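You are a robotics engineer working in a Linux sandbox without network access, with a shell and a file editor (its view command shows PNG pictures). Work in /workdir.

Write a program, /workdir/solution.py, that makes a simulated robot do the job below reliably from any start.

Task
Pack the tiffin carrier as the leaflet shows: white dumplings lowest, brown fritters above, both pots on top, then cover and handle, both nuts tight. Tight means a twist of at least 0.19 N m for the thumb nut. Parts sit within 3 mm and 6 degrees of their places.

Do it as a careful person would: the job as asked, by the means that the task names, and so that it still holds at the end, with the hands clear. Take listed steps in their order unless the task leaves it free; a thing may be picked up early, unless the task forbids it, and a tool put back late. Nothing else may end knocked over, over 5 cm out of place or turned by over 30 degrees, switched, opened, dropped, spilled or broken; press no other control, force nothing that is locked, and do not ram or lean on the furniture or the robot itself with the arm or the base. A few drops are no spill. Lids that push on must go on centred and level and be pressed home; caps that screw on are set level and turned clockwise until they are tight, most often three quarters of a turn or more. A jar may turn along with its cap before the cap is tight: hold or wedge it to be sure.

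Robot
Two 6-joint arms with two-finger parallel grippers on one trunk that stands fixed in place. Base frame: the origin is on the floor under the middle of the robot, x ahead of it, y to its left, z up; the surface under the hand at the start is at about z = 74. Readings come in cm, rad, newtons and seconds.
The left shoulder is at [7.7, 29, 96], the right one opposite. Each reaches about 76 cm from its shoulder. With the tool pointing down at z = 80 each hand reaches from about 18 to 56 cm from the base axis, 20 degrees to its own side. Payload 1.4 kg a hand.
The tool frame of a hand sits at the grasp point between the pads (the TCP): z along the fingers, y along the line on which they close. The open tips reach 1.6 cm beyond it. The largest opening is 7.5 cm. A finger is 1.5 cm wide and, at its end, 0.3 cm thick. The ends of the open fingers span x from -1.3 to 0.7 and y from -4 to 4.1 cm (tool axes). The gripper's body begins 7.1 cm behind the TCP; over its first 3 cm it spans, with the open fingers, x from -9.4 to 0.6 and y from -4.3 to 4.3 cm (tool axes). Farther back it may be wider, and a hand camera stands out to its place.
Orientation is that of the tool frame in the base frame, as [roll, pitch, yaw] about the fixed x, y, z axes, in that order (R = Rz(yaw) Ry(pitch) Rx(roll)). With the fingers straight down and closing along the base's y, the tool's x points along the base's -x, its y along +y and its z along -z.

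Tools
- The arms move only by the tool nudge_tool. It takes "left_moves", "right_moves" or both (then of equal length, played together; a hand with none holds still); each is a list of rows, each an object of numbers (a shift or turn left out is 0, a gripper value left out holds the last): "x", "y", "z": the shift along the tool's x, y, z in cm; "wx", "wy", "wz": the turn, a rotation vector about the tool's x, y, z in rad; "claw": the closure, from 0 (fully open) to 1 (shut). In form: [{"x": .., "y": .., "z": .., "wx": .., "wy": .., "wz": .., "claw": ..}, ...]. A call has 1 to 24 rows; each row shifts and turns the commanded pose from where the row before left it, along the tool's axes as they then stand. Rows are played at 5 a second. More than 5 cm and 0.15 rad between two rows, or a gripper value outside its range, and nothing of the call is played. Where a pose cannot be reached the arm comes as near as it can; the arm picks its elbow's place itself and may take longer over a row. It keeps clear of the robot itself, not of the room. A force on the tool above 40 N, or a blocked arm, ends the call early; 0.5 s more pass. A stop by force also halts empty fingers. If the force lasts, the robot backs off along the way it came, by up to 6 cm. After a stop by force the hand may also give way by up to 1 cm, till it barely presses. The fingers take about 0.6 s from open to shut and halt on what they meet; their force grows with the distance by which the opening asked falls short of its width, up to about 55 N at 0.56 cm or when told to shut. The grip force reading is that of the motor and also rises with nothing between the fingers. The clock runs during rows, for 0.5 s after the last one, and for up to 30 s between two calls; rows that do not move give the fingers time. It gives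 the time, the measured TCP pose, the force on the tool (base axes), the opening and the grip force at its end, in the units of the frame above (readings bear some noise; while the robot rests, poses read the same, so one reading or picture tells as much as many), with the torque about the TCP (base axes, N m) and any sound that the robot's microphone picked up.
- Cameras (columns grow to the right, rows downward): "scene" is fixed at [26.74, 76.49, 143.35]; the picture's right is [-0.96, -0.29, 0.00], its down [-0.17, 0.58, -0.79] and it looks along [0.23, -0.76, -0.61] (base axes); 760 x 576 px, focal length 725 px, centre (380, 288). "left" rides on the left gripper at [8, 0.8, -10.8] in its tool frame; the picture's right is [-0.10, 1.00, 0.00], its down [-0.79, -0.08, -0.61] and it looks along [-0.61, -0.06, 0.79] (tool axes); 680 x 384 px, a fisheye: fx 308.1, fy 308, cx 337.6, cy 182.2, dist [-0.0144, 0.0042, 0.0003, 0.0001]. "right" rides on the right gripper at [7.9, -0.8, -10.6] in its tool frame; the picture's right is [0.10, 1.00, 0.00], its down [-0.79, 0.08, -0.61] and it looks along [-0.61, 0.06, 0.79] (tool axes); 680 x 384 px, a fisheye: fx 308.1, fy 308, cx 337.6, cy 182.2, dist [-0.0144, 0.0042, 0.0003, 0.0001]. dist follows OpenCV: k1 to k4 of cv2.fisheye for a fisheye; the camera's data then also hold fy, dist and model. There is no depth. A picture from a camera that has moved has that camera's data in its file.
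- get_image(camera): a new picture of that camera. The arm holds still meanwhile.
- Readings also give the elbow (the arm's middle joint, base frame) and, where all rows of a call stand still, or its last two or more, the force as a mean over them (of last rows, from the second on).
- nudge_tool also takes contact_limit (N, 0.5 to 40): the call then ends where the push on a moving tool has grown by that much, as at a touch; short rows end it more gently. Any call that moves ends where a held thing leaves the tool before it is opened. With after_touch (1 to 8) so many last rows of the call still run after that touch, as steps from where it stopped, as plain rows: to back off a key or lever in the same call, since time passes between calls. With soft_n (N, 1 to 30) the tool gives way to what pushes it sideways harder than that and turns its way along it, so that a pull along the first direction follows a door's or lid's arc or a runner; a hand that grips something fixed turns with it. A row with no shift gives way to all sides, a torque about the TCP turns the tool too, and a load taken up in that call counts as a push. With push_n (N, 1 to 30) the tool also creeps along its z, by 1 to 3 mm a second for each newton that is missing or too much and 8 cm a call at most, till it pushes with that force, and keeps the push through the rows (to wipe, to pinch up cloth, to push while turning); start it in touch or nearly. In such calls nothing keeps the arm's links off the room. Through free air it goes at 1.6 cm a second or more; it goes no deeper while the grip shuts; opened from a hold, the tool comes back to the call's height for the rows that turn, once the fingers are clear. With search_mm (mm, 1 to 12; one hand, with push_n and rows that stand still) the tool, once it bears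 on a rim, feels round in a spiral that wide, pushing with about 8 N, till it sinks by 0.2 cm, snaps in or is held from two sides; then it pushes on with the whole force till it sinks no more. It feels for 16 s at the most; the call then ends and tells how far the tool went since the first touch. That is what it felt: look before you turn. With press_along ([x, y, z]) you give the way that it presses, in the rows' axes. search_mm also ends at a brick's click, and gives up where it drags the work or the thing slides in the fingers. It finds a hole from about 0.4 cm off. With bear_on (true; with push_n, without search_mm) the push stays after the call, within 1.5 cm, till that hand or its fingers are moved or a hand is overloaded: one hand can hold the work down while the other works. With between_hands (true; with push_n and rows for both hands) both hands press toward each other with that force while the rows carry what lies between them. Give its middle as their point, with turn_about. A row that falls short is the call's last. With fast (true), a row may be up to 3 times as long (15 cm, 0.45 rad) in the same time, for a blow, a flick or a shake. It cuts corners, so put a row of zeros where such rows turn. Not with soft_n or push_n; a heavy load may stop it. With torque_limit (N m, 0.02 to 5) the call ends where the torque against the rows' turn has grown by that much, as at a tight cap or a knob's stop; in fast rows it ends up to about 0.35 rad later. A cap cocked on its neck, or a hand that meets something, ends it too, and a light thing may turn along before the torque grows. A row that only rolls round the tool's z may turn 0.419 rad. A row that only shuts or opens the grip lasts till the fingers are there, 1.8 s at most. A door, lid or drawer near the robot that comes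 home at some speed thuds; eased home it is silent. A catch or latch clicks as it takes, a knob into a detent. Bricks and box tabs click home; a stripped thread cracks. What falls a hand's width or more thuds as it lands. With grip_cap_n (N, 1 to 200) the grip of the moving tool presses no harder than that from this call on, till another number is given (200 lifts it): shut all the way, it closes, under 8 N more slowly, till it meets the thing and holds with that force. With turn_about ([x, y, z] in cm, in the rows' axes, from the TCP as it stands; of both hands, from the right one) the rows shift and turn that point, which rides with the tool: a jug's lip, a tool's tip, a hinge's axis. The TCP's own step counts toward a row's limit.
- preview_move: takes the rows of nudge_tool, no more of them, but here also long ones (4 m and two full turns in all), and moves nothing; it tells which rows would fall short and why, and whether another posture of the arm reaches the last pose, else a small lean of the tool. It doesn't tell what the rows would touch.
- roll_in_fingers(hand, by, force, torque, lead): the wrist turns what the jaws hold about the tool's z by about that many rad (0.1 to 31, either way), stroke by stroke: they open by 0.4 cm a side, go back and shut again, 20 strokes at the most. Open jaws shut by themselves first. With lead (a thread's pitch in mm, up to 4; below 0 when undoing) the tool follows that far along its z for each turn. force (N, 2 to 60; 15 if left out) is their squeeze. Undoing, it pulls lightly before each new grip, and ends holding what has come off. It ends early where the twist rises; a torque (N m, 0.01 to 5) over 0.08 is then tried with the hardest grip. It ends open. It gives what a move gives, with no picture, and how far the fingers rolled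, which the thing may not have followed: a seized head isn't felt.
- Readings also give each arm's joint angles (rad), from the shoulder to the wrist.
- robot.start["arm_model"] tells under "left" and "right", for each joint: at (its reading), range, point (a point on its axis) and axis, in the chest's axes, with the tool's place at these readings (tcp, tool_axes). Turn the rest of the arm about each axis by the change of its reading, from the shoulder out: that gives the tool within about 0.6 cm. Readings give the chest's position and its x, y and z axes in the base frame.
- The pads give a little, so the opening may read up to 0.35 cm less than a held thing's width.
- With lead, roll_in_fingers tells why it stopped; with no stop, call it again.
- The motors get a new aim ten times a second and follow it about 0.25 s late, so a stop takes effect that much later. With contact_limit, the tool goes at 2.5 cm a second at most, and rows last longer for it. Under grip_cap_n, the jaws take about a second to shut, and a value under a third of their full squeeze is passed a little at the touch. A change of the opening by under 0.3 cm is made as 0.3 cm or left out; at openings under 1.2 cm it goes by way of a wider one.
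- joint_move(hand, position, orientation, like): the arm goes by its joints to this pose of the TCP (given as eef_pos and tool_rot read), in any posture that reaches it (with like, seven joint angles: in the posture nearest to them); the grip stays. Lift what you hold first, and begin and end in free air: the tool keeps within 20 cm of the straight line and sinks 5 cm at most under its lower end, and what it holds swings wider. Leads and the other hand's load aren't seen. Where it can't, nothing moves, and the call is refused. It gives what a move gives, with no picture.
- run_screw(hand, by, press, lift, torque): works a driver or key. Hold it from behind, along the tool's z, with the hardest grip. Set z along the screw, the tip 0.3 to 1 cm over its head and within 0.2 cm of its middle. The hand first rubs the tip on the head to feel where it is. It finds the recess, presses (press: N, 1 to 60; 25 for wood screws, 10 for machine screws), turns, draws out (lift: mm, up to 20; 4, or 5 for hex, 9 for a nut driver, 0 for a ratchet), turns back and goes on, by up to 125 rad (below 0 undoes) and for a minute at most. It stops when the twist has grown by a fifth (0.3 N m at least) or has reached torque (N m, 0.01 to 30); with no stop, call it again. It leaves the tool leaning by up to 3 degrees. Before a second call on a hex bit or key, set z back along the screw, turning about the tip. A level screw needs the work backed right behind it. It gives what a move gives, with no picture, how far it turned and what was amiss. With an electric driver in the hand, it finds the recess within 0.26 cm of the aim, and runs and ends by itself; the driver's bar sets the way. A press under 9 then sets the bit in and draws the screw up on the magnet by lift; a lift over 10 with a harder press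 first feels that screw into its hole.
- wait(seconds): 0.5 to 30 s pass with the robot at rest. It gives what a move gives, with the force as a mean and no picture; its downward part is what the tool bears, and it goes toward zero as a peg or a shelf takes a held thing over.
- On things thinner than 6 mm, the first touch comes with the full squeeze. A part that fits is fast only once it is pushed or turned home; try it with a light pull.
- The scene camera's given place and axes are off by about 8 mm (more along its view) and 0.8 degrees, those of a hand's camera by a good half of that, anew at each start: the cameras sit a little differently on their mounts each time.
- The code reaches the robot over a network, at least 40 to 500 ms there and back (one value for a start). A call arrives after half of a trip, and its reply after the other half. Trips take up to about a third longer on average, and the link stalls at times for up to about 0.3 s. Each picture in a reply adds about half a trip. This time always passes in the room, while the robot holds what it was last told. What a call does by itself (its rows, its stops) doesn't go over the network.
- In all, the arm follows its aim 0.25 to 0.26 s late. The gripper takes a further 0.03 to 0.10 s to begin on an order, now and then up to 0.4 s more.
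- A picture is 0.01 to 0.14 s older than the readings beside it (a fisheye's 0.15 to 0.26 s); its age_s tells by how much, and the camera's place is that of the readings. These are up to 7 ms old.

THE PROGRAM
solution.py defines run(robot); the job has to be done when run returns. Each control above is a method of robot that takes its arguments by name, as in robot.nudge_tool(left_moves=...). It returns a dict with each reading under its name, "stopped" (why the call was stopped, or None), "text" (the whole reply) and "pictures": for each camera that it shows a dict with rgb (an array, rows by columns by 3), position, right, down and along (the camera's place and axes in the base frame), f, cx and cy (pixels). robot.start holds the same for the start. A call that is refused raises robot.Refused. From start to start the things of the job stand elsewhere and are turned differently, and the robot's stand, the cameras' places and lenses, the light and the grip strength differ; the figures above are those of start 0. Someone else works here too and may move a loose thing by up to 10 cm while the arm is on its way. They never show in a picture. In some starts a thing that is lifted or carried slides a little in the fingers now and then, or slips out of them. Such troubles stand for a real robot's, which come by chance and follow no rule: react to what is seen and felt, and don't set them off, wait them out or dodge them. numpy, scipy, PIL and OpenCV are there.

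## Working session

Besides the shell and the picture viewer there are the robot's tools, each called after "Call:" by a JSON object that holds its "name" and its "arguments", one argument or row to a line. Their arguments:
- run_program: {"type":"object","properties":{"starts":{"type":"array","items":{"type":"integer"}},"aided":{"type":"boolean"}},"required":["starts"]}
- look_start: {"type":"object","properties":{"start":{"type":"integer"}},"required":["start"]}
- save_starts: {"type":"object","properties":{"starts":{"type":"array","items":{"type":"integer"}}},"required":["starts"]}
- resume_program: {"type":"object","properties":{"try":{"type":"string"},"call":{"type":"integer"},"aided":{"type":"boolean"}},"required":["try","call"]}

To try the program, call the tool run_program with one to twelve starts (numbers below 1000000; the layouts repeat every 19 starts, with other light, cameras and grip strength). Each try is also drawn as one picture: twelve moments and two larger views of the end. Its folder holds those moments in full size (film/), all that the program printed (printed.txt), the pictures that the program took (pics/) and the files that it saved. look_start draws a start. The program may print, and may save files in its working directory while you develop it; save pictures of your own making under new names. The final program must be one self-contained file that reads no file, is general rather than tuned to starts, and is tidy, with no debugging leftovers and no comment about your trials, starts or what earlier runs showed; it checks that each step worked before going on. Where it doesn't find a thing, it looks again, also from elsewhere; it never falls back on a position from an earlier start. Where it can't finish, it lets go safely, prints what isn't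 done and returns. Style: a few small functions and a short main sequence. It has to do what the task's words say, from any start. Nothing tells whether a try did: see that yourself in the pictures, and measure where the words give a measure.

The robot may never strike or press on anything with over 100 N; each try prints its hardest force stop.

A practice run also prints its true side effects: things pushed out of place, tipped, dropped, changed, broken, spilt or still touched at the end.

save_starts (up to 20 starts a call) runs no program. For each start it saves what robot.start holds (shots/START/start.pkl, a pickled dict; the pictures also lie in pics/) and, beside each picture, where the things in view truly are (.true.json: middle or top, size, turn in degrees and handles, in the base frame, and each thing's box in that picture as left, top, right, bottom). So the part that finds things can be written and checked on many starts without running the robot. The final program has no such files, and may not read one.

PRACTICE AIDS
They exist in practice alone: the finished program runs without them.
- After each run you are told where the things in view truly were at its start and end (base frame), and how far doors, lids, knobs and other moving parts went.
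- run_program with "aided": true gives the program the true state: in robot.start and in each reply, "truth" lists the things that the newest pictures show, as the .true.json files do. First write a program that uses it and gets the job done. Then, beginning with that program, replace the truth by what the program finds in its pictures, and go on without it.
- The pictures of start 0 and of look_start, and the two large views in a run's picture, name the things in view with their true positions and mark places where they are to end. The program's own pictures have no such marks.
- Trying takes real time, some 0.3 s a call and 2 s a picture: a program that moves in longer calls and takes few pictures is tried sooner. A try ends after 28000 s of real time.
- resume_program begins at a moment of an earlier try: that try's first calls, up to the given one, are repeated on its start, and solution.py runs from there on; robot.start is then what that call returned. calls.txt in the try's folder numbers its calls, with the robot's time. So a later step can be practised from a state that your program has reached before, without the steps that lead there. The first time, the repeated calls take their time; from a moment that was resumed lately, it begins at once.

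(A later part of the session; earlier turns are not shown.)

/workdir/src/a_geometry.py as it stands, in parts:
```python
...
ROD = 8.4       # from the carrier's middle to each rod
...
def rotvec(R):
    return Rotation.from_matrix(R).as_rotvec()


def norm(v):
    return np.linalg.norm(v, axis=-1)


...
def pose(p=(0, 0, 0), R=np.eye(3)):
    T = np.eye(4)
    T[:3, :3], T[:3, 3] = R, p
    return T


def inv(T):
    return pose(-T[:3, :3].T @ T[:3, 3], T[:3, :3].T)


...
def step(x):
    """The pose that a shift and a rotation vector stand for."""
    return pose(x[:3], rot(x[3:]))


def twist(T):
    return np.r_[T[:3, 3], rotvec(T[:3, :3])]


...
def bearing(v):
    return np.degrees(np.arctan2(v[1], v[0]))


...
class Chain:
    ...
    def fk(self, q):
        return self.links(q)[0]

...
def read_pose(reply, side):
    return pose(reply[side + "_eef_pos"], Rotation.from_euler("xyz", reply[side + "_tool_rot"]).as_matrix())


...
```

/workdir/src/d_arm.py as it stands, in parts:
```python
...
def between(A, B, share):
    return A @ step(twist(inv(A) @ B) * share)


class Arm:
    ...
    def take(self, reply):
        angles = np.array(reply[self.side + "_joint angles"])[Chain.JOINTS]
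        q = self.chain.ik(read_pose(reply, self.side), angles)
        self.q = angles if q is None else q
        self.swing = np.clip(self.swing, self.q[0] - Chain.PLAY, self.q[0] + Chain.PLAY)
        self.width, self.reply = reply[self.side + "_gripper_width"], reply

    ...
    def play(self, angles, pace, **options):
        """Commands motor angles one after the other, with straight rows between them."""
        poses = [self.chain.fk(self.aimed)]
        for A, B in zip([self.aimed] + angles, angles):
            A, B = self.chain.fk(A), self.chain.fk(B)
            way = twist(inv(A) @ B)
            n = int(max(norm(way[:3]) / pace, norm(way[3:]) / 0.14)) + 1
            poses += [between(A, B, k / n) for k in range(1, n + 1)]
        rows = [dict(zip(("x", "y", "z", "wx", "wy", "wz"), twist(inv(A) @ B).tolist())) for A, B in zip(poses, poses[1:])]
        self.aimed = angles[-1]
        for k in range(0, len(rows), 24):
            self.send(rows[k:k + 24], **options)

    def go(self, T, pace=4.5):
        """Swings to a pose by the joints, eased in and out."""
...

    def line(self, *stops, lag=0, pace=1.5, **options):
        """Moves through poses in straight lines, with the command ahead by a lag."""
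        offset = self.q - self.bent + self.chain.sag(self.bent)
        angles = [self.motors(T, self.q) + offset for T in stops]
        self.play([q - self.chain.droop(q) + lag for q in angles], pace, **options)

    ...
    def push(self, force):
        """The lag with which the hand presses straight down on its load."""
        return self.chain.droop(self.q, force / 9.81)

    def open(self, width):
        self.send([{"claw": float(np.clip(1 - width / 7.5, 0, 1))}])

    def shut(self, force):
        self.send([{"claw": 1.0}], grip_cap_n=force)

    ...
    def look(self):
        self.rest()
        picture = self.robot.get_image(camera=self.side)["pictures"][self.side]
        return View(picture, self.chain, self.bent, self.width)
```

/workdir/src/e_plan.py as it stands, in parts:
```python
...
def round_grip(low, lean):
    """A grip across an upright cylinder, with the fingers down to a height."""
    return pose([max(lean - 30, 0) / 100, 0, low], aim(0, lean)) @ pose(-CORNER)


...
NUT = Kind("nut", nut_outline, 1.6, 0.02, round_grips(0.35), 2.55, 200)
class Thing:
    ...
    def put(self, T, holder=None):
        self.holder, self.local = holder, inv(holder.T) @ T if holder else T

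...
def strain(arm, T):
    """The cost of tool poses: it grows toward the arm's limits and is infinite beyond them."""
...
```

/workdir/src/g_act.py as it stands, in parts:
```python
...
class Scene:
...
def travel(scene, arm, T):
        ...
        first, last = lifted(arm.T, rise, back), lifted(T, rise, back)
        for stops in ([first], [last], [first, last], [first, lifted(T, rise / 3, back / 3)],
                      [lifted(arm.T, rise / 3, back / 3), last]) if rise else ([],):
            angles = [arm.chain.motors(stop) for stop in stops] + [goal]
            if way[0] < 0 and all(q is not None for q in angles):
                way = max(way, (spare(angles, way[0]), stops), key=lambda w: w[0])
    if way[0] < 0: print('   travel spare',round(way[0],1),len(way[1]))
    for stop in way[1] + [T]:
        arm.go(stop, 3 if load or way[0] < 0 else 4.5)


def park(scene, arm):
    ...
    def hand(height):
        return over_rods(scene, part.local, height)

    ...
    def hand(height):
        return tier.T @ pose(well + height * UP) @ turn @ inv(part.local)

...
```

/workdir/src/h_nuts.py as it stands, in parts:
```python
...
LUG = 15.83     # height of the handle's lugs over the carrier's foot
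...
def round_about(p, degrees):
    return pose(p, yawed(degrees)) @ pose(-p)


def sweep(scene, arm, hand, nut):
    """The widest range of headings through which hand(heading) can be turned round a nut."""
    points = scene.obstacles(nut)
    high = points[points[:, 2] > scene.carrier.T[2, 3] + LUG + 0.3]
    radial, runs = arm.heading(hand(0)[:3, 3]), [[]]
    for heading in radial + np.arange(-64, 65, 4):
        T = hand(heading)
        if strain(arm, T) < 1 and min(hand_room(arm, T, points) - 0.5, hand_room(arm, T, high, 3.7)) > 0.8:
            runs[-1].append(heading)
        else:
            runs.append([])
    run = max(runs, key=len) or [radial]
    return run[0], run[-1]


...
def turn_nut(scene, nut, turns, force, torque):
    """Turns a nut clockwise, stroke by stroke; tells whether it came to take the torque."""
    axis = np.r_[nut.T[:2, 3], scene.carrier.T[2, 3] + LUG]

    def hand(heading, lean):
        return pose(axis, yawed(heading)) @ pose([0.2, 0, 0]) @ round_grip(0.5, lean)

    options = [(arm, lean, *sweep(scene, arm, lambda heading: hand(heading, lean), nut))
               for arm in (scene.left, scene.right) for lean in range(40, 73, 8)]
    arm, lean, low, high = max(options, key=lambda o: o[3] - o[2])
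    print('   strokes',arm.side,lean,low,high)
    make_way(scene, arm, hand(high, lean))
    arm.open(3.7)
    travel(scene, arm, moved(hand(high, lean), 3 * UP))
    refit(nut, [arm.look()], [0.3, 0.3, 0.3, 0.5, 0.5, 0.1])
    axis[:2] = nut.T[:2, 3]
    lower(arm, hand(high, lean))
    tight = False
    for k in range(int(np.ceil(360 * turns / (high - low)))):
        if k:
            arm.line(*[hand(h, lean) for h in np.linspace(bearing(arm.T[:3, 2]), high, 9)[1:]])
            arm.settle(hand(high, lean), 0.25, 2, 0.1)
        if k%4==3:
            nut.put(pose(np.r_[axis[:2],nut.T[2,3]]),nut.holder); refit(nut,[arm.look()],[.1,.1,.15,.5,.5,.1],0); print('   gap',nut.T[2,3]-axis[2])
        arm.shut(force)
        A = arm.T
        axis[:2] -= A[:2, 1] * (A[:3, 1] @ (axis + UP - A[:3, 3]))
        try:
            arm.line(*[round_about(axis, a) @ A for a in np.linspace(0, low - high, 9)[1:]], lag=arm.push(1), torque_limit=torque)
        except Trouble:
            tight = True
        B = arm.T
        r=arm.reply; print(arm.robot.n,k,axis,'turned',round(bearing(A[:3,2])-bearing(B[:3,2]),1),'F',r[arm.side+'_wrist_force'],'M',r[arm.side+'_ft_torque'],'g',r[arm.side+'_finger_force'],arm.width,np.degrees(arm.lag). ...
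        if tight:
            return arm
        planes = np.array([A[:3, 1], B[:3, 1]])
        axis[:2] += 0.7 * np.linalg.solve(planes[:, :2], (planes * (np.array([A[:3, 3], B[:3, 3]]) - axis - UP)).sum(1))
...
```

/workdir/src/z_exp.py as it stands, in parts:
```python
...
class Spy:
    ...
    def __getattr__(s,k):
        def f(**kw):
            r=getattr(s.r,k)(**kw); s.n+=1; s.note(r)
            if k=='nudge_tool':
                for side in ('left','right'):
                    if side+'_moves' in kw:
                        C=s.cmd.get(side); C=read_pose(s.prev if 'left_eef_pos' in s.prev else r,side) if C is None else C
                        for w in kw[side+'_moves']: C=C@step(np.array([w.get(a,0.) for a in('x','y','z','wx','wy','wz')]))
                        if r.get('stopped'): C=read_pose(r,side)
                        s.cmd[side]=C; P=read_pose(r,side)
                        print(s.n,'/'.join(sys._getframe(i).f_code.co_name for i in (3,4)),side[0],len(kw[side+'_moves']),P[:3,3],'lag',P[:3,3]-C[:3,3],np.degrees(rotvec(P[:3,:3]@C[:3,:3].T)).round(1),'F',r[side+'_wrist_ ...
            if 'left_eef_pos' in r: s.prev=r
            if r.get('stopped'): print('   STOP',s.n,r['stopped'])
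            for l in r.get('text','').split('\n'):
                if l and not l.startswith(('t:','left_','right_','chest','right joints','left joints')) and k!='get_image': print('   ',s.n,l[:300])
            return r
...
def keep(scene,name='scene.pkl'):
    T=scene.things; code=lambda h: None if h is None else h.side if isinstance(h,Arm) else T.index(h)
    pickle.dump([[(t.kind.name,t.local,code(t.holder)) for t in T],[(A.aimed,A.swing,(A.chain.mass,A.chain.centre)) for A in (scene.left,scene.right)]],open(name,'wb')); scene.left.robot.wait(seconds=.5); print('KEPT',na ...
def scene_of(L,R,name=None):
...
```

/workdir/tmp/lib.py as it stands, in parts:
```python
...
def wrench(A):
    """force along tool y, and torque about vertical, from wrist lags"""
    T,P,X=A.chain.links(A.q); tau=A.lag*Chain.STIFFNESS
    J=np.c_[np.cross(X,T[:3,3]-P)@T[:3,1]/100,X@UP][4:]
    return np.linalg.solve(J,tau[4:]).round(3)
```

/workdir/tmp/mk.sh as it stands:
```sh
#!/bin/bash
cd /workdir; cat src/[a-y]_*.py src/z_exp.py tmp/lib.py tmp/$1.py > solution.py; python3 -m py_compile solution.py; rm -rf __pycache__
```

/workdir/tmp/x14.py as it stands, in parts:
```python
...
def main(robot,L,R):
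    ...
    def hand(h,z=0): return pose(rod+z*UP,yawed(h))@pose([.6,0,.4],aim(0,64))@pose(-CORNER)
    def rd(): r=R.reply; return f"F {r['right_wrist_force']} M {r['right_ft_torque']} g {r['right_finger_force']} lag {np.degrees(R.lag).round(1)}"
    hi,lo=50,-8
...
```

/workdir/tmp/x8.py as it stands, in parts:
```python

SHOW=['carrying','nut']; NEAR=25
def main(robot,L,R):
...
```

```bash
cd /workdir; python3 - <<'EOF'
s=open('src/d_arm.py').read()
a=s.index('        poses = [self.chain.fk(self.aimed)]'); b=s.index('        self.aimed = angles[-1]')
s=s[:a]+'''        command, rows = self.chain.fk(self.aimed), []
        for A, B in zip([self.aimed] + angles, angles):
            A, B = self.chain.fk(A), self.chain.fk(B)
            way = twist(inv(A) @ B)
            n = int(max(norm(way[:3]) / pace, norm(way[3:]) / 0.14)) + 1
            for k in range(1, n + 1):
                row = twist(inv(command) @ between(A, B, k / n))
                row = np.r_[row[:3].round(2), row[3:].round(4)]
                command = command @ step(row)
                rows.append(dict(zip(("x", "y", "z", "wx", "wy", "wz"), row.tolist())))
'''+s[b:]
s=s.replace('''    def line(self, *stops''','''    def anchor(self):
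        """Gives the command once more as a whole pose, since rows only add to it and their errors pile up."""
        T = self.chain.fk(self.aimed)
        try:
            self.take(self.robot.joint_move(hand=self.side, position=T[:3, 3].tolist(), like=np.insert(self.aimed, 2, 0).tolist(),
                                            orientation=Rotation.from_matrix(T[:3, :3]).as_euler("xyz").tolist()))
        except self.robot.Refused as e:
            print('   anchor refused',e)

    def line(self, *stops''')
open('src/d_arm.py','w').write(s)
s=open('src/g_act.py').read()
s=s.replace('''        arm.go(stop, 3 if load or way[0] < 0 else 4.5)
''','''        arm.go(stop, 3 if load or way[0] < 0 else 4.5)
    arm.anchor()
''')
open('src/g_act.py','w').write(s)
s=open('src/z_exp.py').read()
s=s.replace("            if 'left_eef_pos' in r: s.prev=r","""            if k=='joint_move':
                side=kw['hand']; C=pose(kw['position'],Rotation.from_euler('xyz',kw['orientation']).as_matrix()); s.cmd[side]=C; P=read_pose(r,side)
                print(s.n,'anchor',side[0],P[:3,3],'lag',P[:3,3]-C[:3,3],np.degrees(rotvec(P[:3,:3]@C[:3,:3].T)).round(1),'t',r['t'],file=s.tr,flush=True)
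            if 'left_eef_pos' in r: s.prev=r""")
open('src/z_exp.py','w').write(s)
s=open('src/h_nuts.py').read()
s=s.replace('''def sweep(scene, arm, hand, nut):''','''def sweep(scene, arm, hand, nut, limit=1.0):''').replace('strain(arm, T) < 1 and','strain(arm, T) < limit and')
s=s.replace("hand(heading, lean), nut))","hand(heading, lean), nut, 0.7))").replace('round_grip(0.5, lean)','round_grip(0.7, lean)')
s=s.replace("lag=arm.push(1), torque_limit","lag=arm.push(0.5), torque_limit")
s=s.replace("        if k%4==3:","        if k%4==3 or DENSE:")
open('src/h_nuts.py','w').write(s)
EOF
cat > tmp/x15.py <<'EOF'

SHOW=['tiffin','carrying','thumb']; NEAR=25; DENSE=1
def main(robot,L,R):
    sc=scene_of(L,R,'037_start0/s10.pkl'); C=sc.carrier; A,B=[t for t in sc.things if t.kind is NUT]
    B.put(C.T@pose([-ROD,0,LUG+.64]),C); A.put(C.T@pose([ROD,0,LUG+.2]),C)
    arm=turn_nut(sc,A,4,30,.2)
    arm.look(); keep(sc,'s11.pkl')
    arm.shut(200); T=arm.T; h0=bearing(T[:3,2]); axis=A.T[:3,3]
    for a in range(3,min(60,int(h0+15)),3):
        arm.line(round_about(axis,-a)@T); r=robot.wait(seconds=.5); arm.take(r)
        print(a,round(h0-bearing(arm.T[:3,2]),1),arm.T[:3,3]-(round_about(axis,-a)@T)[:3,3],r['right_wrist_force'],r['right_ft_torque'],np.degrees(arm.lag).round(1),wrench(arm))
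        if a%9==0: arm.look()
EOF
tmp/mk.sh x15
```

```text
(no output)
```

Call:
{"name": "resume_program", "arguments": {
  "try": "037_start0",
  "call": 490,
  "aided": true
}}

```text
start 0: the program ran to its end; ended at 1018 s after 149 calls; force stops 0; side effects: none; picture: runs/040_start0/film.png
truly, at the start (base frame, cm): tiffin carrier middle [65.3, -10.2, 82.5], turned -83.0 degrees; four-well tier middle [70.2, 28.3, 77.4], turned -128.0 degrees; rice dumpling middle [50.7, 2.0, 76.4], turned 171.0 degrees; rice dumpling middle [48.7, -6.4, 76.4], turned -90.0 degrees; rice dumpling middle [51.7, -13.1, 76.4], turned 3.0 degrees; rice dumpling middle [48.7, -19.2, 76.4], turned -90.0 degrees; four-well tier middle [46.2, 24.5, 77.5], turned -86.0 degrees; unniyappam fritter middle [39.7, 1.5, 76.4], turned 55.0 degrees; unniyappam fritter middle [42.3, -6.4, 76.4], turned -90.0 degrees; unniyappam fritter middle [42.3, -12.8, 76.4], turned -90.0 degrees; unniyappam fritter middle [39.7, -18.2, 76.4], turned 85.0 degrees; two-well tier middle [67.1, -50.5, 77.5], turned -131.0 degrees; chutney pot middle [68.8, 9.4, 77.0], turned -74.0 degrees; chutney pot middle [58.3, 5.4, 76.5], turned -28.0 degrees; carrier cover middle [42.8, -45.3, 76.4], turned 105.0 degrees; carrying handle middle [60.1, -30.3, 78.0], turned 0.0 degrees
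truly, at the end (base frame, cm): tiffin carrier middle [64.7, -10.9, 82.5], turned -90.0 degrees; four-well tier middle [64.6, -11.0, 81.7], turned 91.0 degrees; rice dumpling middle [50.7, 2.0, 76.4], turned 171.0 degrees; rice dumpling middle [48.7, -6.4, 76.4], turned -90.0 degrees; rice dumpling middle [51.7, -13.1, 76.4], turned 3.0 degrees; rice dumpling middle [48.7, -19.2, 76.4], turned -90.0 degrees; four-well tier middle [64.6, -10.9, 77.1], turned -89.0 degrees; unniyappam fritter middle [39.7, 1.5, 76.4], turned 55.0 degrees; unniyappam fritter middle [42.3, -6.4, 76.4], turned -90.0 degrees; unniyappam fritter middle [42.3, -12.8, 76.4], turned -90.0 degrees; unniyappam fritter middle [39.7, -18.2, 76.4], turned 85.0 degrees; two-well tier middle [64.7, -11.0, 86.3], turned -89.0 degrees; chutney pot middle [68.8, 9.4, 77.0], turned -74.0 degrees; chutney pot middle [58.3, 5.4, 76.5], turned -28.0 degrees; carrier cover middle [64.8, -11.0, 89.8], turned 91.0 degrees; carrying handle middle [64.6, -11.2, 92.4], turned 91.0 degrees
```

```bash
cd /workdir; cat runs/040_start0/out.txt | cut -c1-290
```

```text
   strokes right 56 -21.577354651859245 62.422645348140755
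snap 0 call 7 turn_nut right [ 64.63 -19.8   95.19] w 3.68 [('tiffin ca', [64.7, -10.8, 82.5], -89.0, 0), ('carrying ', [64.8, -10.8, 92.2], 91.0, 0)]
   refit nut [ 64.84 -19.09  90.05] by [-0.17 -0.05  0.07 -0.05 -0.22  0.  ] 0.81
snap 1 call 19 turn_nut right [ 64.66 -19.58  92.08] w 3.68 [('tiffin ca', [64.7, -10.8, 82.5], -89.0, 0), ('carrying ', [64.8, -10.8, 92.2], 91.0, 0)]
   refit nut [ 64.88 -19.05  90.06] by [ 0.04  0.04  0.01  0.06  0.17 -0.  ] 0.7
   gap 0.2785195551339399
21 0 [ 64.94 -19.14  89.78] turned 83.4 F [2.1, -0.1, 0.5] M [-0.02, 0.07, 0.13] g 26.2 2.59 [ 0.1  0.4 -0.5  1.1  0.9  0.4]
snap 2 call 27 turn_nut right [ 64.8  -19.62  91.98] w 3.71 [('tiffin ca', [64.7, -10.9, 82.5], -90.0, 0), ('carrying ', [64.8, -10.8, 92.2], 91.0, 0)]
   refit nut [ 64.98 -19.11  90.02] by [ 0.06  0.04 -0.04  0.01 -0.02 -0.  ] 0.75
   gap 0.23954249171677588
29 1 [ 64.89 -19.13  89.78] turned 83.6 F [-11.8, -5.3, -0.6] M [0.09, -0.13, 0.05] g 27.2 2.59 [ 0.1  0.3 -0.3  0.9  0.8  0.5]
snap 3 call 34 turn_nut right [ 64.6  -19.73  92.  ] w 3.71 [('tiffin ca', [64.7, -10.9, 82.5], -90.0, 0), ('carrying ', [64.7, -10.8, 92.2], 91.0, 0)]
   refit nut [ 64.82 -19.15  89.99] by [-0.02  0.07 -0.03 -0.    0.05 -0.  ] 0.73
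   gap 0.20759839619783804
36 2 [ 64.84 -19.22  89.78] turned 83.3 F [-11.8, -4.7, 0.0] M [0.12, 0.0, 0.14] g 26.5 2.53 [-0.1  0.4 -0.4  0.8  0.8  0.2]
snap 4 call 42 turn_nut right [ 64.69 -19.6   91.87] w 3.74 [('tiffin ca', [64.7, -10.9, 82.5], -90.0, 0), ('carrying ', [64.7, -10.8, 92.2], 91.0, 0)]
   refit nut [ 64.85 -19.14  89.98] by [-0.01  0.05 -0.01 -0.02  0.07  0.  ] 0.73
   gap 0.20066253504614906
44 3 [ 64.79 -19.16  89.78] turned 83.5 F [8.4, 2.8, 0.6] M [0.01, 0.21, 0.19] g 26.5 2.56 [-0.   0.3  0.2  0.2  0.9  0. ]
snap 5 call 49 turn_nut right [ 64.58 -19.58  91.97] w 3.65 [('tiffin ca', [64.7, -10.9, 82.5], -90.0, 0), ('carrying ', [64.7, -10.8, 92.2], 90.0, 0)]
   refit nut [ 64.82 -19.12  89.95] by [ 0.02  0.04 -0.03  0.04  0.08 -0.  ] 0.77
   gap 0.1677254399984207
51 4 [ 64.84 -19.18  89.78] turned 83.3 F [-11.1, -3.7, 0.6] M [0.03, 0.03, -0.02] g 26.0 2.59 [ 0.3  0.4 -0.7  1.3  1.2  0.4]
snap 6 call 56 turn_nut right [ 64.59 -19.71  91.91] w 3.68 [('tiffin ca', [64.7, -10.9, 82.5], -90.0, 0), ('carrying ', [64.8, -10.8, 92.2], 90.0, 0)]
   refit nut [ 64.82 -19.31  89.91] by [ 0.05  0.03 -0.04 -0.04 -0.01  0.  ] 0.73
   gap 0.1317104799787785
58 5 [ 64.81 -19.36  89.78] turned 83.3 F [1.4, -0.3, -0.4] M [-0.02, 0.06, 0.11] g 25.4 2.59 [-0.1  0.3 -0.1  0.3  0.9  0.2]
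snap 7 call 64 turn_nut right [ 64.64 -19.82  92.06] w 3.71 [('tiffin ca', [64.7, -10.9, 82.5], -90.0, 0), ('carrying ', [64.8, -10.8, 92.2], 90.0, 0)]
   refit nut [ 64.84 -19.29  89.9 ] by [ 0.01  0.02 -0.01 -0.05  0.03 -0.  ] 0.77
   gap 0.12190392526714788
66 6 [ 64.83 -19.32  89.78] turned 83.4 F [-5.8, -2.8, -1.6] M [-0.13, -0.15, 0.06] g 26.7 2.53 [ 0.   0.3 -0.1  0.3  1.   0.3]
snap 8 call 72 turn_nut right [ 64.5  -19.72  91.98] w 3.74 [('tiffin ca', [64.7, -10.9, 82.5], -90.0, 0), ('carrying ', [64.7, -10.8, 92.2], 90.0, 1)]
   refit nut [ 64.85 -19.32  89.86] by [ 0.03  0.03 -0.05 -0.03 -0.    0.  ] 0.75
   gap 0.07590059163513274
74 7 [ 64.79 -19.35  89.78] turned 83.4 F [-10.0, -4.2, -2.5] M [-0.03, -0.14, 0.13] g 26.9 2.53 [-0.   0.3 -0.3  0.6  0.9 -0. ]
snap 9 call 80 turn_nut right [ 64.56 -19.83  91.92] w 3.74 [('tiffin ca', [64.7, -10.9, 82.5], -90.0, 0), ('carrying ', [64.7, -10.8, 92.2], 90.0, 2)]
   refit nut [ 64.83 -19.31  89.85] by [ 0.03  0.04 -0.01 -0.03 -0.05  0.  ] 0.73
   gap 0.06846419029365336
82 8 [ 64.8  -19.35  89.78] turned 83.3 F [-10.3, -3.6, -2.0] M [0.0, -0.17, 0.15] g 26.4 2.59 [ 0.2  0.3 -0.2  0.3  1.2  0. ]
snap 10 call 88 turn_nut right [ 64.62 -20.08  92.04] w 3.68 [('tiffin ca', [64.7, -10.9, 82.5], -90.0, 0), ('carrying ', [64.6, -10.9, 92.2], 90.0, 2)]
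   refit nut [ 64.78 -19.39  89.84] by [ 0.02  0.03 -0.01 -0.06  0.02  0.  ] 0.73
   gap 0.06319316676123776
90 9 [ 64.77 -19.43  89.78] turned 83.4 F [-8.4, -2.6, -2.0] M [-0.03, -0.16, 0.08] g 25.2 2.59 [-0.   0.1  0.5 -0.4  1.  -0. ]
snap 11 call 96 turn_nut right [ 64.6  -19.82  91.98] w 3.71 [('tiffin ca', [64.7, -10.9, 82.5], -90.0, 0), ('carrying ', [64.6, -10.9, 92.2], 91.0, 3)]
   refit nut [ 64.81 -19.35  89.79] by [ 0.01  0.03 -0.05 -0.03  0.03  0.  ] 0.75
   gap 0.010081985169748009
98 10 [ 64.85 -19.41  89.78] turned 83.5 F [-1.8, -1.3, -0.4] M [0.1, 0.08, 0.09] g 26.8 2.53 [-0.   0.2  0.   0.   1.  -0.1]
snap 12 call 103 turn_nut right [ 64.73 -19.82  92.05] w 3.74 [('tiffin ca', [64.7, -10.9, 82.5], -90.0, 0), ('carrying ', [64.6, -10.9, 92.3], 91.0, 3)]
   refit nut [ 64.85 -19.4   89.77] by [ 0.01  0.03 -0.02 -0.26  0.18 -0.  ] 0.76
   gap -0.01222195269828319
105 11 [ 64.78 -19.4   89.78] turned 83.5 F [-4.8, -1.8, 0.6] M [-0.02, -0.12, 0.05] g 26.2 2.56 [-0.   0.2 -0.1  0.3  0.9  0. ]
snap 13 call 110 turn_nut right [ 64.64 -19.81  92.06] w 3.65 [('tiffin ca', [64.7, -10.9, 82.5], -90.0, 0), ('carrying ', [64.6, -11.0, 92.3], 91.0, 3)]
   refit nut [ 64.76 -19.37  89.72] by [-0.01  0.03 -0.04 -0.36 -0.   -0.  ] 0.8
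   gap -0.05542495623603827
112 12 [ 64.8  -19.41  89.78] turned 83.3 F [0.3, 0.3, 1.5] M [-0.02, 0.02, 0.07] g 25.9 2.59 [ 0.1  0.2  0.3 -0.3  1.2 -0.1]
snap 14 call 117 turn_nut right [ 64.6  -19.87  91.73] w 3.68 [('tiffin ca', [64.7, -10.9, 82.5], -90.0, 0), ('carrying ', [64.6, -11.0, 92.3], 91.0, 3)]
   refit nut [ 64.79 -19.38  89.76] by [-0.01  0.04  0.03 -0.06  0.05 -0.  ] 0.66
   gap -0.02404273692576453
119 13 [ 64.78 -19.41  89.78] turned 83.4 F [-5.1, -1.7, -0.1] M [0.1, -0.09, 0.13] g 26.2 2.59 [-0.1  0.2  0.   0.2  0.9  0.1]
snap 15 call 124 turn_nut right [ 64.6  -19.89  92.07] w 3.71 [('tiffin ca', [64.7, -10.9, 82.5], -90.0, 0), ('carrying ', [64.6, -11.0, 92.3], 91.0, 3)]
   refit nut [ 64.79 -19.32  89.71] by [-0.02  0.06 -0.05 -0.34  0.22 -0.  ] 0.83
   gap -0.0718616980952902
126 14 [ 64.8  -19.37  89.78] turned 83.5 F [-2.2, -0.2, 0.0] M [-0.02, 0.04, 0.07] g 25.9 2.53 [ 0.   0.3  0.2 -0.1  1.   0.1]
snap 16 call 131 turn_nut right [ 64.58 -19.91  92.11] w 3.74 [('tiffin ca', [64.7, -10.9, 82.5], -90.0, 0), ('carrying ', [64.6, -11.1, 92.3], 91.0, 3)]
   refit nut [ 64.75 -19.35  89.7 ] by [-0.03  0.06 -0.01 -0.41  0.25 -0.  ] 0.8
   gap -0.0834949800731124
133 15 [ 64.77 -19.41  89.78] turned 83.4 F [-4.3, -0.6, 0.6] M [0.13, -0.13, 0.07] g 25.3 2.56 [ 0.   0.1  0.5 -0.2  1.  -0. ]
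snap 17 call 138 turn_nut right [ 64.44 -19.85  92.08] w 3.65 [('tiffin ca', [64.7, -10.9, 82.5], -90.0, 0), ('carrying ', [64.6, -11.1, 92.3], 91.0, 4)]
   refit nut [ 64.74 -19.31  89.64] by [-0.04  0.06 -0.05 -0.39  0.17 -0.  ] 0.83
   gap -0.13540390640551436
140 16 [ 64.8  -19.38  89.78] turned 83.4 F [0.1, -0.5, 1.1] M [0.02, 0.07, 0.07] g 25.4 2.59 [ 0.   0.4 -0.2  0.6  0.9  0.1]
snap 18 call 145 turn_nut right [ 64.52 -19.89  91.86] w 3.68 [('tiffin ca', [64.7, -10.9, 82.5], -90.0, 0), ('carrying ', [64.6, -11.1, 92.4], 91.0, 4)]
   refit nut [ 64.74 -19.39  89.66] by [-0.04  0.02  0.02 -0.12 -0.05  0.  ] 0.66
   gap -0.11986144454614589
147 17 [ 64.72 -19.38  89.78] turned 83.0 F [-0.3, -0.2, 2.5] M [0.05, 0.19, 0.12] g 26.4 2.59 [-0.2  0.2  0.3 -0.2  1.3  0.2]
Traceback (most recent call last):
  File "solution.py", line 1261, in run
    try: main(*setup(robot,START))
         ~~~~^^^^^^^^^^^^^^^^^^^^^
  File "solution.py", line 1304, in main
    arm.look(); keep(sc,'s11.pkl')
    ^^^^^^^^
AttributeError: 'bool' object has no attribute 'look'
```

```bash
cd /workdir; cat > tmp/x15.py <<'EOF'

SHOW=['tiffin','carrying','thumb']; NEAR=25; DENSE=0
def main(robot,L,R):
    global DENSE
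    sc=scene_of(L,R,'037_start0/s10.pkl'); C=sc.carrier; A,B=[t for t in sc.things if t.kind is NUT]
    B.put(C.T@pose([-ROD,0,LUG+.64]),C); A.put(C.T@pose([ROD,0,LUG+.2]),C)
    turn_nut(sc,B,5.6,30,.3); keep(sc,'s11.pkl')
    arm=turn_nut(sc,A,4,30,.2)
    arm.look(); keep(sc,'s12.pkl')
    arm.shut(200); T=arm.T; h0=bearing(T[:3,2]); axis=A.T[:3,3]
    for a in range(3,min(60,int(h0+15)),3):
        arm.line(round_about(axis,-a)@T); r=robot.wait(seconds=.5); arm.take(r)
        print(a,round(h0-bearing(arm.T[:3,2]),1),arm.T[:3,3]-(round_about(axis,-a)@T)[:3,3],r['right_wrist_force'],r['right_ft_torque'],np.degrees(arm.lag).round(1),wrench(arm))
        if a%9==0: arm.look()
EOF
tmp/mk.sh x15
```

```text
(no output)
```

Call:
{"name": "resume_program", "arguments": {
  "try": "037_start0",
  "call": 490,
  "aided": true
}}

```text
start 0: the program ran to its end; ended at 1210 s after 220 calls; force stops 0; side effects: carrier nut is still touched; picture: runs/041_start0/film.png
truly, at the start (base frame, cm): tiffin carrier middle [65.3, -10.2, 82.5], turned -83.0 degrees; four-well tier middle [70.2, 28.3, 77.4], turned -128.0 degrees; rice dumpling middle [50.7, 2.0, 76.4], turned 171.0 degrees; rice dumpling middle [48.7, -6.4, 76.4], turned -90.0 degrees; rice dumpling middle [51.7, -13.1, 76.4], turned 3.0 degrees; rice dumpling middle [48.7, -19.2, 76.4], turned -90.0 degrees; four-well tier middle [46.2, 24.5, 77.5], turned -86.0 degrees; unniyappam fritter middle [39.7, 1.5, 76.4], turned 55.0 degrees; unniyappam fritter middle [42.3, -6.4, 76.4], turned -90.0 degrees; unniyappam fritter middle [42.3, -12.8, 76.4], turned -90.0 degrees; unniyappam fritter middle [39.7, -18.2, 76.4], turned 85.0 degrees; two-well tier middle [67.1, -50.5,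 77.5], turned -131.0 degrees; chutney pot middle [68.8, 9.4, 77.0], turned -74.0 degrees; chutney pot middle [58.3, 5.4, 76.5], turned -28.0 degrees; carrier cover middle [42.8, -45.3, 76.4], turned 105.0 degrees; carrying handle middle [60.1, -30.3, 78.0], turned 0.0 degrees
truly, at the end (base frame, cm): tiffin carrier middle [64.5, -10.0, 82.5], turned -83.0 degrees; four-well tier middle [64.5, -10.1, 81.7], turned 97.0 degrees; rice dumpling middle [50.7, 2.0, 76.4], turned 171.0 degrees; rice dumpling middle [48.7, -6.4, 76.4], turned -90.0 degrees; rice dumpling middle [51.7, -13.1, 76.4], turned 3.0 degrees; rice dumpling middle [48.7, -19.2, 76.4], turned -90.0 degrees; four-well tier middle [64.5, -10.0, 77.1], turned -83.0 degrees; unniyappam fritter middle [39.7, 1.5, 76.4], turned 55.0 degrees; unniyappam fritter middle [42.3, -6.4, 76.4], turned -90.0 degrees; unniyappam fritter middle [42.3, -12.8, 76.4], turned -90.0 degrees; unniyappam fritter middle [39.7, -18.2, 76.4], turned 85.0 degrees; two-well tier middle [64.5, -10.1, 86.3], turned -83.0 degrees; chutney pot middle [68.8, 9.4, 77.0], turned -74.0 degrees; chutney pot middle [58.3, 5.4, 76.5], turned -28.0 degrees; carrier cover middle [64.6, -10.1, 89.8], turned 97.0 degrees; carrying handle middle [64.6, -10.1, 92.2], turned 97.0 degrees
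```

```bash
cd /workdir; cat runs/041_start0/out.txt | grep -v refit | cut -c1-290
```

```text
   strokes left 72 -69.23615579776057 10.763844202239419
snap 0 call 9 turn_nut left [64.02 -2.54 94.85] w 3.68 [('tiffin ca', [64.7, -10.8, 82.5], -89.0, 0), ('carrying ', [64.8, -10.8, 92.2], 91.0, 0), ('thumb nut', [64.8, -19.2, 90.9], -150.0, 0)]
15 0 [64.89 -2.32 89.78] turned 79.9 F [10.7, -4.8, 0.0] M [0.12, 0.19, 0.1] g 26.2 2.62 [-0.1  0.5 -0.3  0.6 -0.5 -0.3]
20 1 [64.76 -2.33 89.78] turned 79.7 F [-11.2, 2.1, -0.1] M [-0.1, -0.05, 0.1] g 25.7 2.59 [-0.2  0.3 -0.1  0.6 -0.6 -0.3]
25 2 [64.67 -2.28 89.78] turned 79.1 F [-8.3, 1.9, 0.3] M [-0.16, -0.02, 0.09] g 27.0 2.56 [-0.2  0.8 -1.3  1.8 -1.2 -0.5]
snap 1 call 31 turn_nut left [64.   -2.4  91.57] w 3.65 [('tiffin ca', [64.7, -10.7, 82.5], -88.0, 0), ('carrying ', [64.8, -10.7, 92.2], 92.0, 0), ('thumb nut', [64.9, -19.1, 90.9], -149.0, 0)]
   gap 0.5745515716212708
33 3 [64.57 -2.2  89.78] turned 79.1 F [-1.1, -1.3, 3.1] M [0.08, 0.07, 0.12] g 25.3 2.62 [-0.1  0.5 -0.5  1.1 -1.2 -0.4]
38 4 [64.58 -2.22 89.78] turned 79.3 F [-14.1, 4.7, -0.1] M [-0.19, -0.02, 0.16] g 25.9 2.56 [-0.1  0.5 -0.8  1.6 -1.  -0.6]
43 5 [64.54 -2.14 89.78] turned 79.2 F [-6.1, 1.3, -0.2] M [-0.12, -0.04, 0.05] g 25.4 2.59 [-0.2  0.8 -1.1  1.6 -1.2 -0.4]
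48 6 [64.47 -2.14 89.78] turned 79.4 F [-6.2, 1.6, 0.5] M [-0.01, -0.04, 0.11] g 25.9 2.59 [ 0.   0.6 -0.9  1.4 -0.8 -0.3]
snap 2 call 54 turn_nut left [63.74 -2.3  91.66] w 3.71 [('tiffin ca', [64.7, -10.5, 82.5], -88.0, 0), ('carrying ', [64.8, -10.6, 92.2], 92.0, 0), ('thumb nut', [65.0, -18.9, 90.9], -148.0, 0)]
   gap 0.48357578274054447
56 7 [64.42 -2.09 89.78] turned 79.4 F [-15.0, 4.2, 0.4] M [-0.16, 0.03, 0.15] g 27.2 2.56 [ 0.   0.5 -0.5  0.9 -0.9 -0.2]
61 8 [64.4  -2.03 89.78] turned 79.7 F [2.9, -2.4, 0.8] M [-0.09, 0.0, 0.1] g 25.4 2.59 [-0.1  0.7 -0.7  1.2 -0.7 -0.3]
66 9 [64.26 -2.03 89.78] turned 79.0 F [-7.5, 1.7, -0.8] M [-0.13, -0.01, 0.11] g 26.3 2.56 [-0.2  0.7 -1.3  2.2 -1.2 -0.8]
71 10 [64.23 -1.94 89.78] turned 79.6 F [-10.1, 2.2, -0.2] M [-0.07, -0.05, 0.07] g 26.1 2.59 [-0.1  0.4 -0.5  1.3 -0.7 -0.3]
snap 3 call 77 turn_nut left [63.58 -2.12 91.73] w 3.68 [('tiffin ca', [64.6, -10.4, 82.5], -86.0, 0), ('carrying ', [64.7, -10.4, 92.2], 94.0, 0), ('thumb nut', [65.2, -18.7, 90.9], -147.0, 0)]
   gap 0.423138749913619
79 11 [64.18 -1.89 89.78] turned 79.2 F [-2.1, -0.1, 1.6] M [0.05, 0.18, 0.11] g 26.8 2.59 [-0.   0.7 -1.3  2.  -1.1 -0.7]
84 12 [64.12 -1.86 89.78] turned 79.9 F [-7.4, 1.6, -0.2] M [-0.09, -0.08, 0.06] g 26.1 2.56 [-0.   0.4 -0.3  0.9 -0.5 -0.4]
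89 13 [64.01 -1.86 89.78] turned 79.4 F [9.0, -3.9, 0.5] M [0.1, 0.26, 0.14] g 26.5 2.59 [-0.   0.4 -0.1  0.9 -0.9 -0.3]
94 14 [64.02 -1.8  89.78] turned 79.5 F [-14.0, 3.8, -0.3] M [-0.06, -0.17, 0.14] g 26.6 2.56 [ 0.1  0.5 -0.6  1.2 -0.7 -0.4]
snap 4 call 99 turn_nut left [63.34 -1.92 91.54] w 3.65 [('tiffin ca', [64.6, -10.3, 82.5], -85.0, 0), ('carrying ', [64.7, -10.3, 92.2], 95.0, 0), ('thumb nut', [65.3, -18.6, 90.9], -146.0, 0)]
   gap 0.3515076951162257
101 15 [63.99 -1.81 89.78] turned 79.1 F [-7.4, 0.9, -0.2] M [-0.1, -0.01, 0.07] g 26.3 2.59 [-0.1  0.7 -1.   1.7 -1.2 -0.7]
106 16 [63.96 -1.79 89.78] turned 79.5 F [-7.7, 1.7, 0.6] M [-0.09, -0.09, 0.08] g 25.9 2.59 [-0.   0.4 -0.3  0.9 -0.9 -0.2]
111 17 [63.94 -1.83 89.78] turned 79.6 F [-13.8, 4.1, 0.1] M [-0.16, -0.15, 0.15] g 26.0 2.53 [ 0.1  0.2 -0.1  1.  -0.6 -0.3]
115 18 [63.98 -1.8  89.78] turned 79.1 F [-2.2, -0.7, 0.4] M [-0.09, -0.01, 0.15] g 26.2 2.59 [-0.1  0.8 -1.1  1.7 -1.1 -0.5]
snap 5 call 120 turn_nut left [63.31 -1.86 91.79] w 3.68 [('tiffin ca', [64.6, -10.2, 82.5], -85.0, 0), ('carrying ', [64.7, -10.2, 92.2], 95.0, 0), ('thumb nut', [65.3, -18.5, 90.9], -145.0, 0)]
   gap 0.2573551060202419
122 19 [63.96 -1.73 89.78] turned 79.6 F [-10.8, 2.8, 0.4] M [-0.05, -0.14, 0.09] g 26.5 2.59 [-0.   0.4 -0.5  1.1 -0.7 -0.4]
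127 20 [63.87 -1.63 89.78] turned 79.3 F [-6.6, 2.1, 0.2] M [-0.1, -0.1, 0.06] g 26.6 2.56 [-0.1  0.5 -0.7  1.6 -1.  -0.8]
132 21 [63.83 -1.68 89.78] turned 79.1 F [10.4, -5.1, 0.6] M [0.07, 0.08, 0.12] g 26.1 2.59 [ 0.   0.6 -0.6  1.2 -1.1 -0.5]
137 22 [63.86 -1.69 89.78] turned 79.3 F [-11.4, 2.8, -0.4] M [-0.13, -0.01, 0.15] g 25.3 2.56 [ 0.   0.6 -1.   1.9 -0.9 -0.5]
snap 6 call 143 turn_nut left [63.19 -1.74 91.87] w 3.65 [('tiffin ca', [64.6, -10.0, 82.5], -84.0, 0), ('carrying ', [64.7, -10.1, 92.2], 96.0, 0), ('thumb nut', [65.4, -18.4, 90.9], -145.0, 0)]
   gap 0.15982836464787908
145 23 [63.84 -1.61 89.78] turned 79.2 F [-0.5, -0.5, 0.1] M [-0.02, 0.0, 0.04] g 27.1 2.56 [-0.1  0.6 -0.5  1.2 -1.1 -0.4]
150 24 [63.8  -1.6  89.78] turned 79.3 F [-8.8, 3.7, 0.0] M [0.04, 0.0, 0.11] g 26.4 2.59 [ 0.   0.6 -0.9  1.7 -0.9 -0.7]
155 25 [63.78 -1.58 89.78] turned 79.3 F [-6.9, 1.7, 0.7] M [0.11, 0.03, 0.08] g 26.5 2.56 [ 0.   0.6 -1.1  1.9 -0.9 -0.8]
KEPT s11.pkl at call 158
   strokes right 56 -21.577354651859245 62.422645348140755
snap 7 call 163 turn_nut right [ 64.61 -19.96  95.09] w 3.68 [('tiffin ca', [64.5, -10.0, 82.5], -83.0, 0), ('carrying ', [64.6, -10.0, 92.2], 97.0, 0)]
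170 0 [ 65.18 -18.99  89.78] turned 82.3 F [-6.8, -1.9, 0.6] M [0.09, -0.08, 0.07] g 25.6 2.59 [-0.5  0.6 -0.4  0.1  1.6  0. ]
174 1 [ 65.41 -18.68  89.78] turned 83.0 F [-0.5, 0.2, 1.1] M [-0.03, 0.02, 0.05] g 27.1 2.56 [-0.2  0.5 -0.5  0.5  1.1  0.1]
179 2 [ 65.5  -18.6   89.78] turned 83.1 F [-14.0, -4.3, -0.6] M [0.06, -0.17, 0.14] g 27.1 2.56 [-0.1  0.5 -0.3  0.4  1.1  0. ]
snap 8 call 184 turn_nut right [ 65.32 -19.14  91.98] w 3.65 [('tiffin ca', [64.5, -10.0, 82.5], -83.0, 0), ('carrying ', [64.6, -10.1, 92.2], 97.0, 0)]
   gap 0.17388526351484757
186 3 [ 65.57 -18.56  89.78] turned 83.0 F [-3.4, -2.0, 0.2] M [0.01, -0.03, 0.1] g 27.2 2.59 [-0.2  0.7 -1.   1.4  1.   0.6]
190 4 [ 65.57 -18.49  89.78] turned 83.4 F [-10.7, -3.4, -0.6] M [0.06, -0.05, 0.11] g 25.3 2.59 [-0.4  0.5 -0.7  1.   0.6  0.2]
194 5 [ 65.61 -18.38  89.78] turned 83.5 F [-1.4, -0.6, -1.2] M [-0.04, -0.13, 0.05] g 27.0 2.53 [-0.1  0.5 -0.5  0.7  0.7  0.1]
199 6 [ 65.62 -18.4   89.78] turned 83.2 F [-7.2, -3.2, -1.2] M [0.02, -0.13, 0.13] g 25.8 2.56 [ 0.1  0.4 -0.4  0.6  1.1  0.1]
snap 9 call 205 turn_nut right [ 65.3  -18.91  91.85] w 3.74 [('tiffin ca', [64.5, -10.0, 82.5], -83.0, 0), ('carrying ', [64.6, -10.1, 92.2], 97.0, 0)]
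   gap 0.10437760547702624
   STOP 207 stopped in row 14 (right hand): the torque grew by the amount asked; the commanded pose is now the measured one
    207 stopped in row 14 (right hand): the torque grew by the amount asked; the commanded pose is now the measured one
207 7 [ 65.6  -18.41  89.78] turned 65.3 F [2.7, 0.7, 0.3] M [0.04, -0.02, -0.02] g 26.9 2.59 [0. 0. 0. 0. 0. 0.]
snap 10 call 209 main right [ 65.02 -18.32  91.59] w 2.59 [('tiffin ca', [64.5, -10.0, 82.5], -83.0, 0), ('carrying ', [64.6, -10.1, 92.2], 97.0, 0), ('thumb nut', [65.5, -18.4, 90.7], -68.0, 0)]
KEPT s12.pkl at call 210
3 1.6 [-0.06  0.05  0.02] [-1.2, -1.1, -0.2] [0.05, 0.01, 0.15] [ 0.2  0.4 -0.9  1.   1.2  1. ] [ 0.34 -0.32]
6 4.3 [-0.05  0.02  0.02] [-0.3, -1.5, 0.1] [-0.03, 0.04, 0.17] [ 0.3  0.5 -1.   1.   1.6  1.3] [ 0.39 -0.4 ]
9 7.3 [-0.08  0.08  0.  ] [-4.2, -1.6, 0.2] [0.06, -0.1, 0.23] [ 0.2  0.6 -1.1  1.2  1.5  1.3] [ 0.44 -0.39]
snap 11 call 220 main right [ 64.97 -18.13  91.59] w 2.56 [('tiffin ca', [64.5, -10.0, 82.5], -83.0, 0), ('carrying ', [64.6, -10.1, 92.2], 97.0, 0), ('thumb nut', [65.5, -18.4, 90.7], -75.0, 0)]
```

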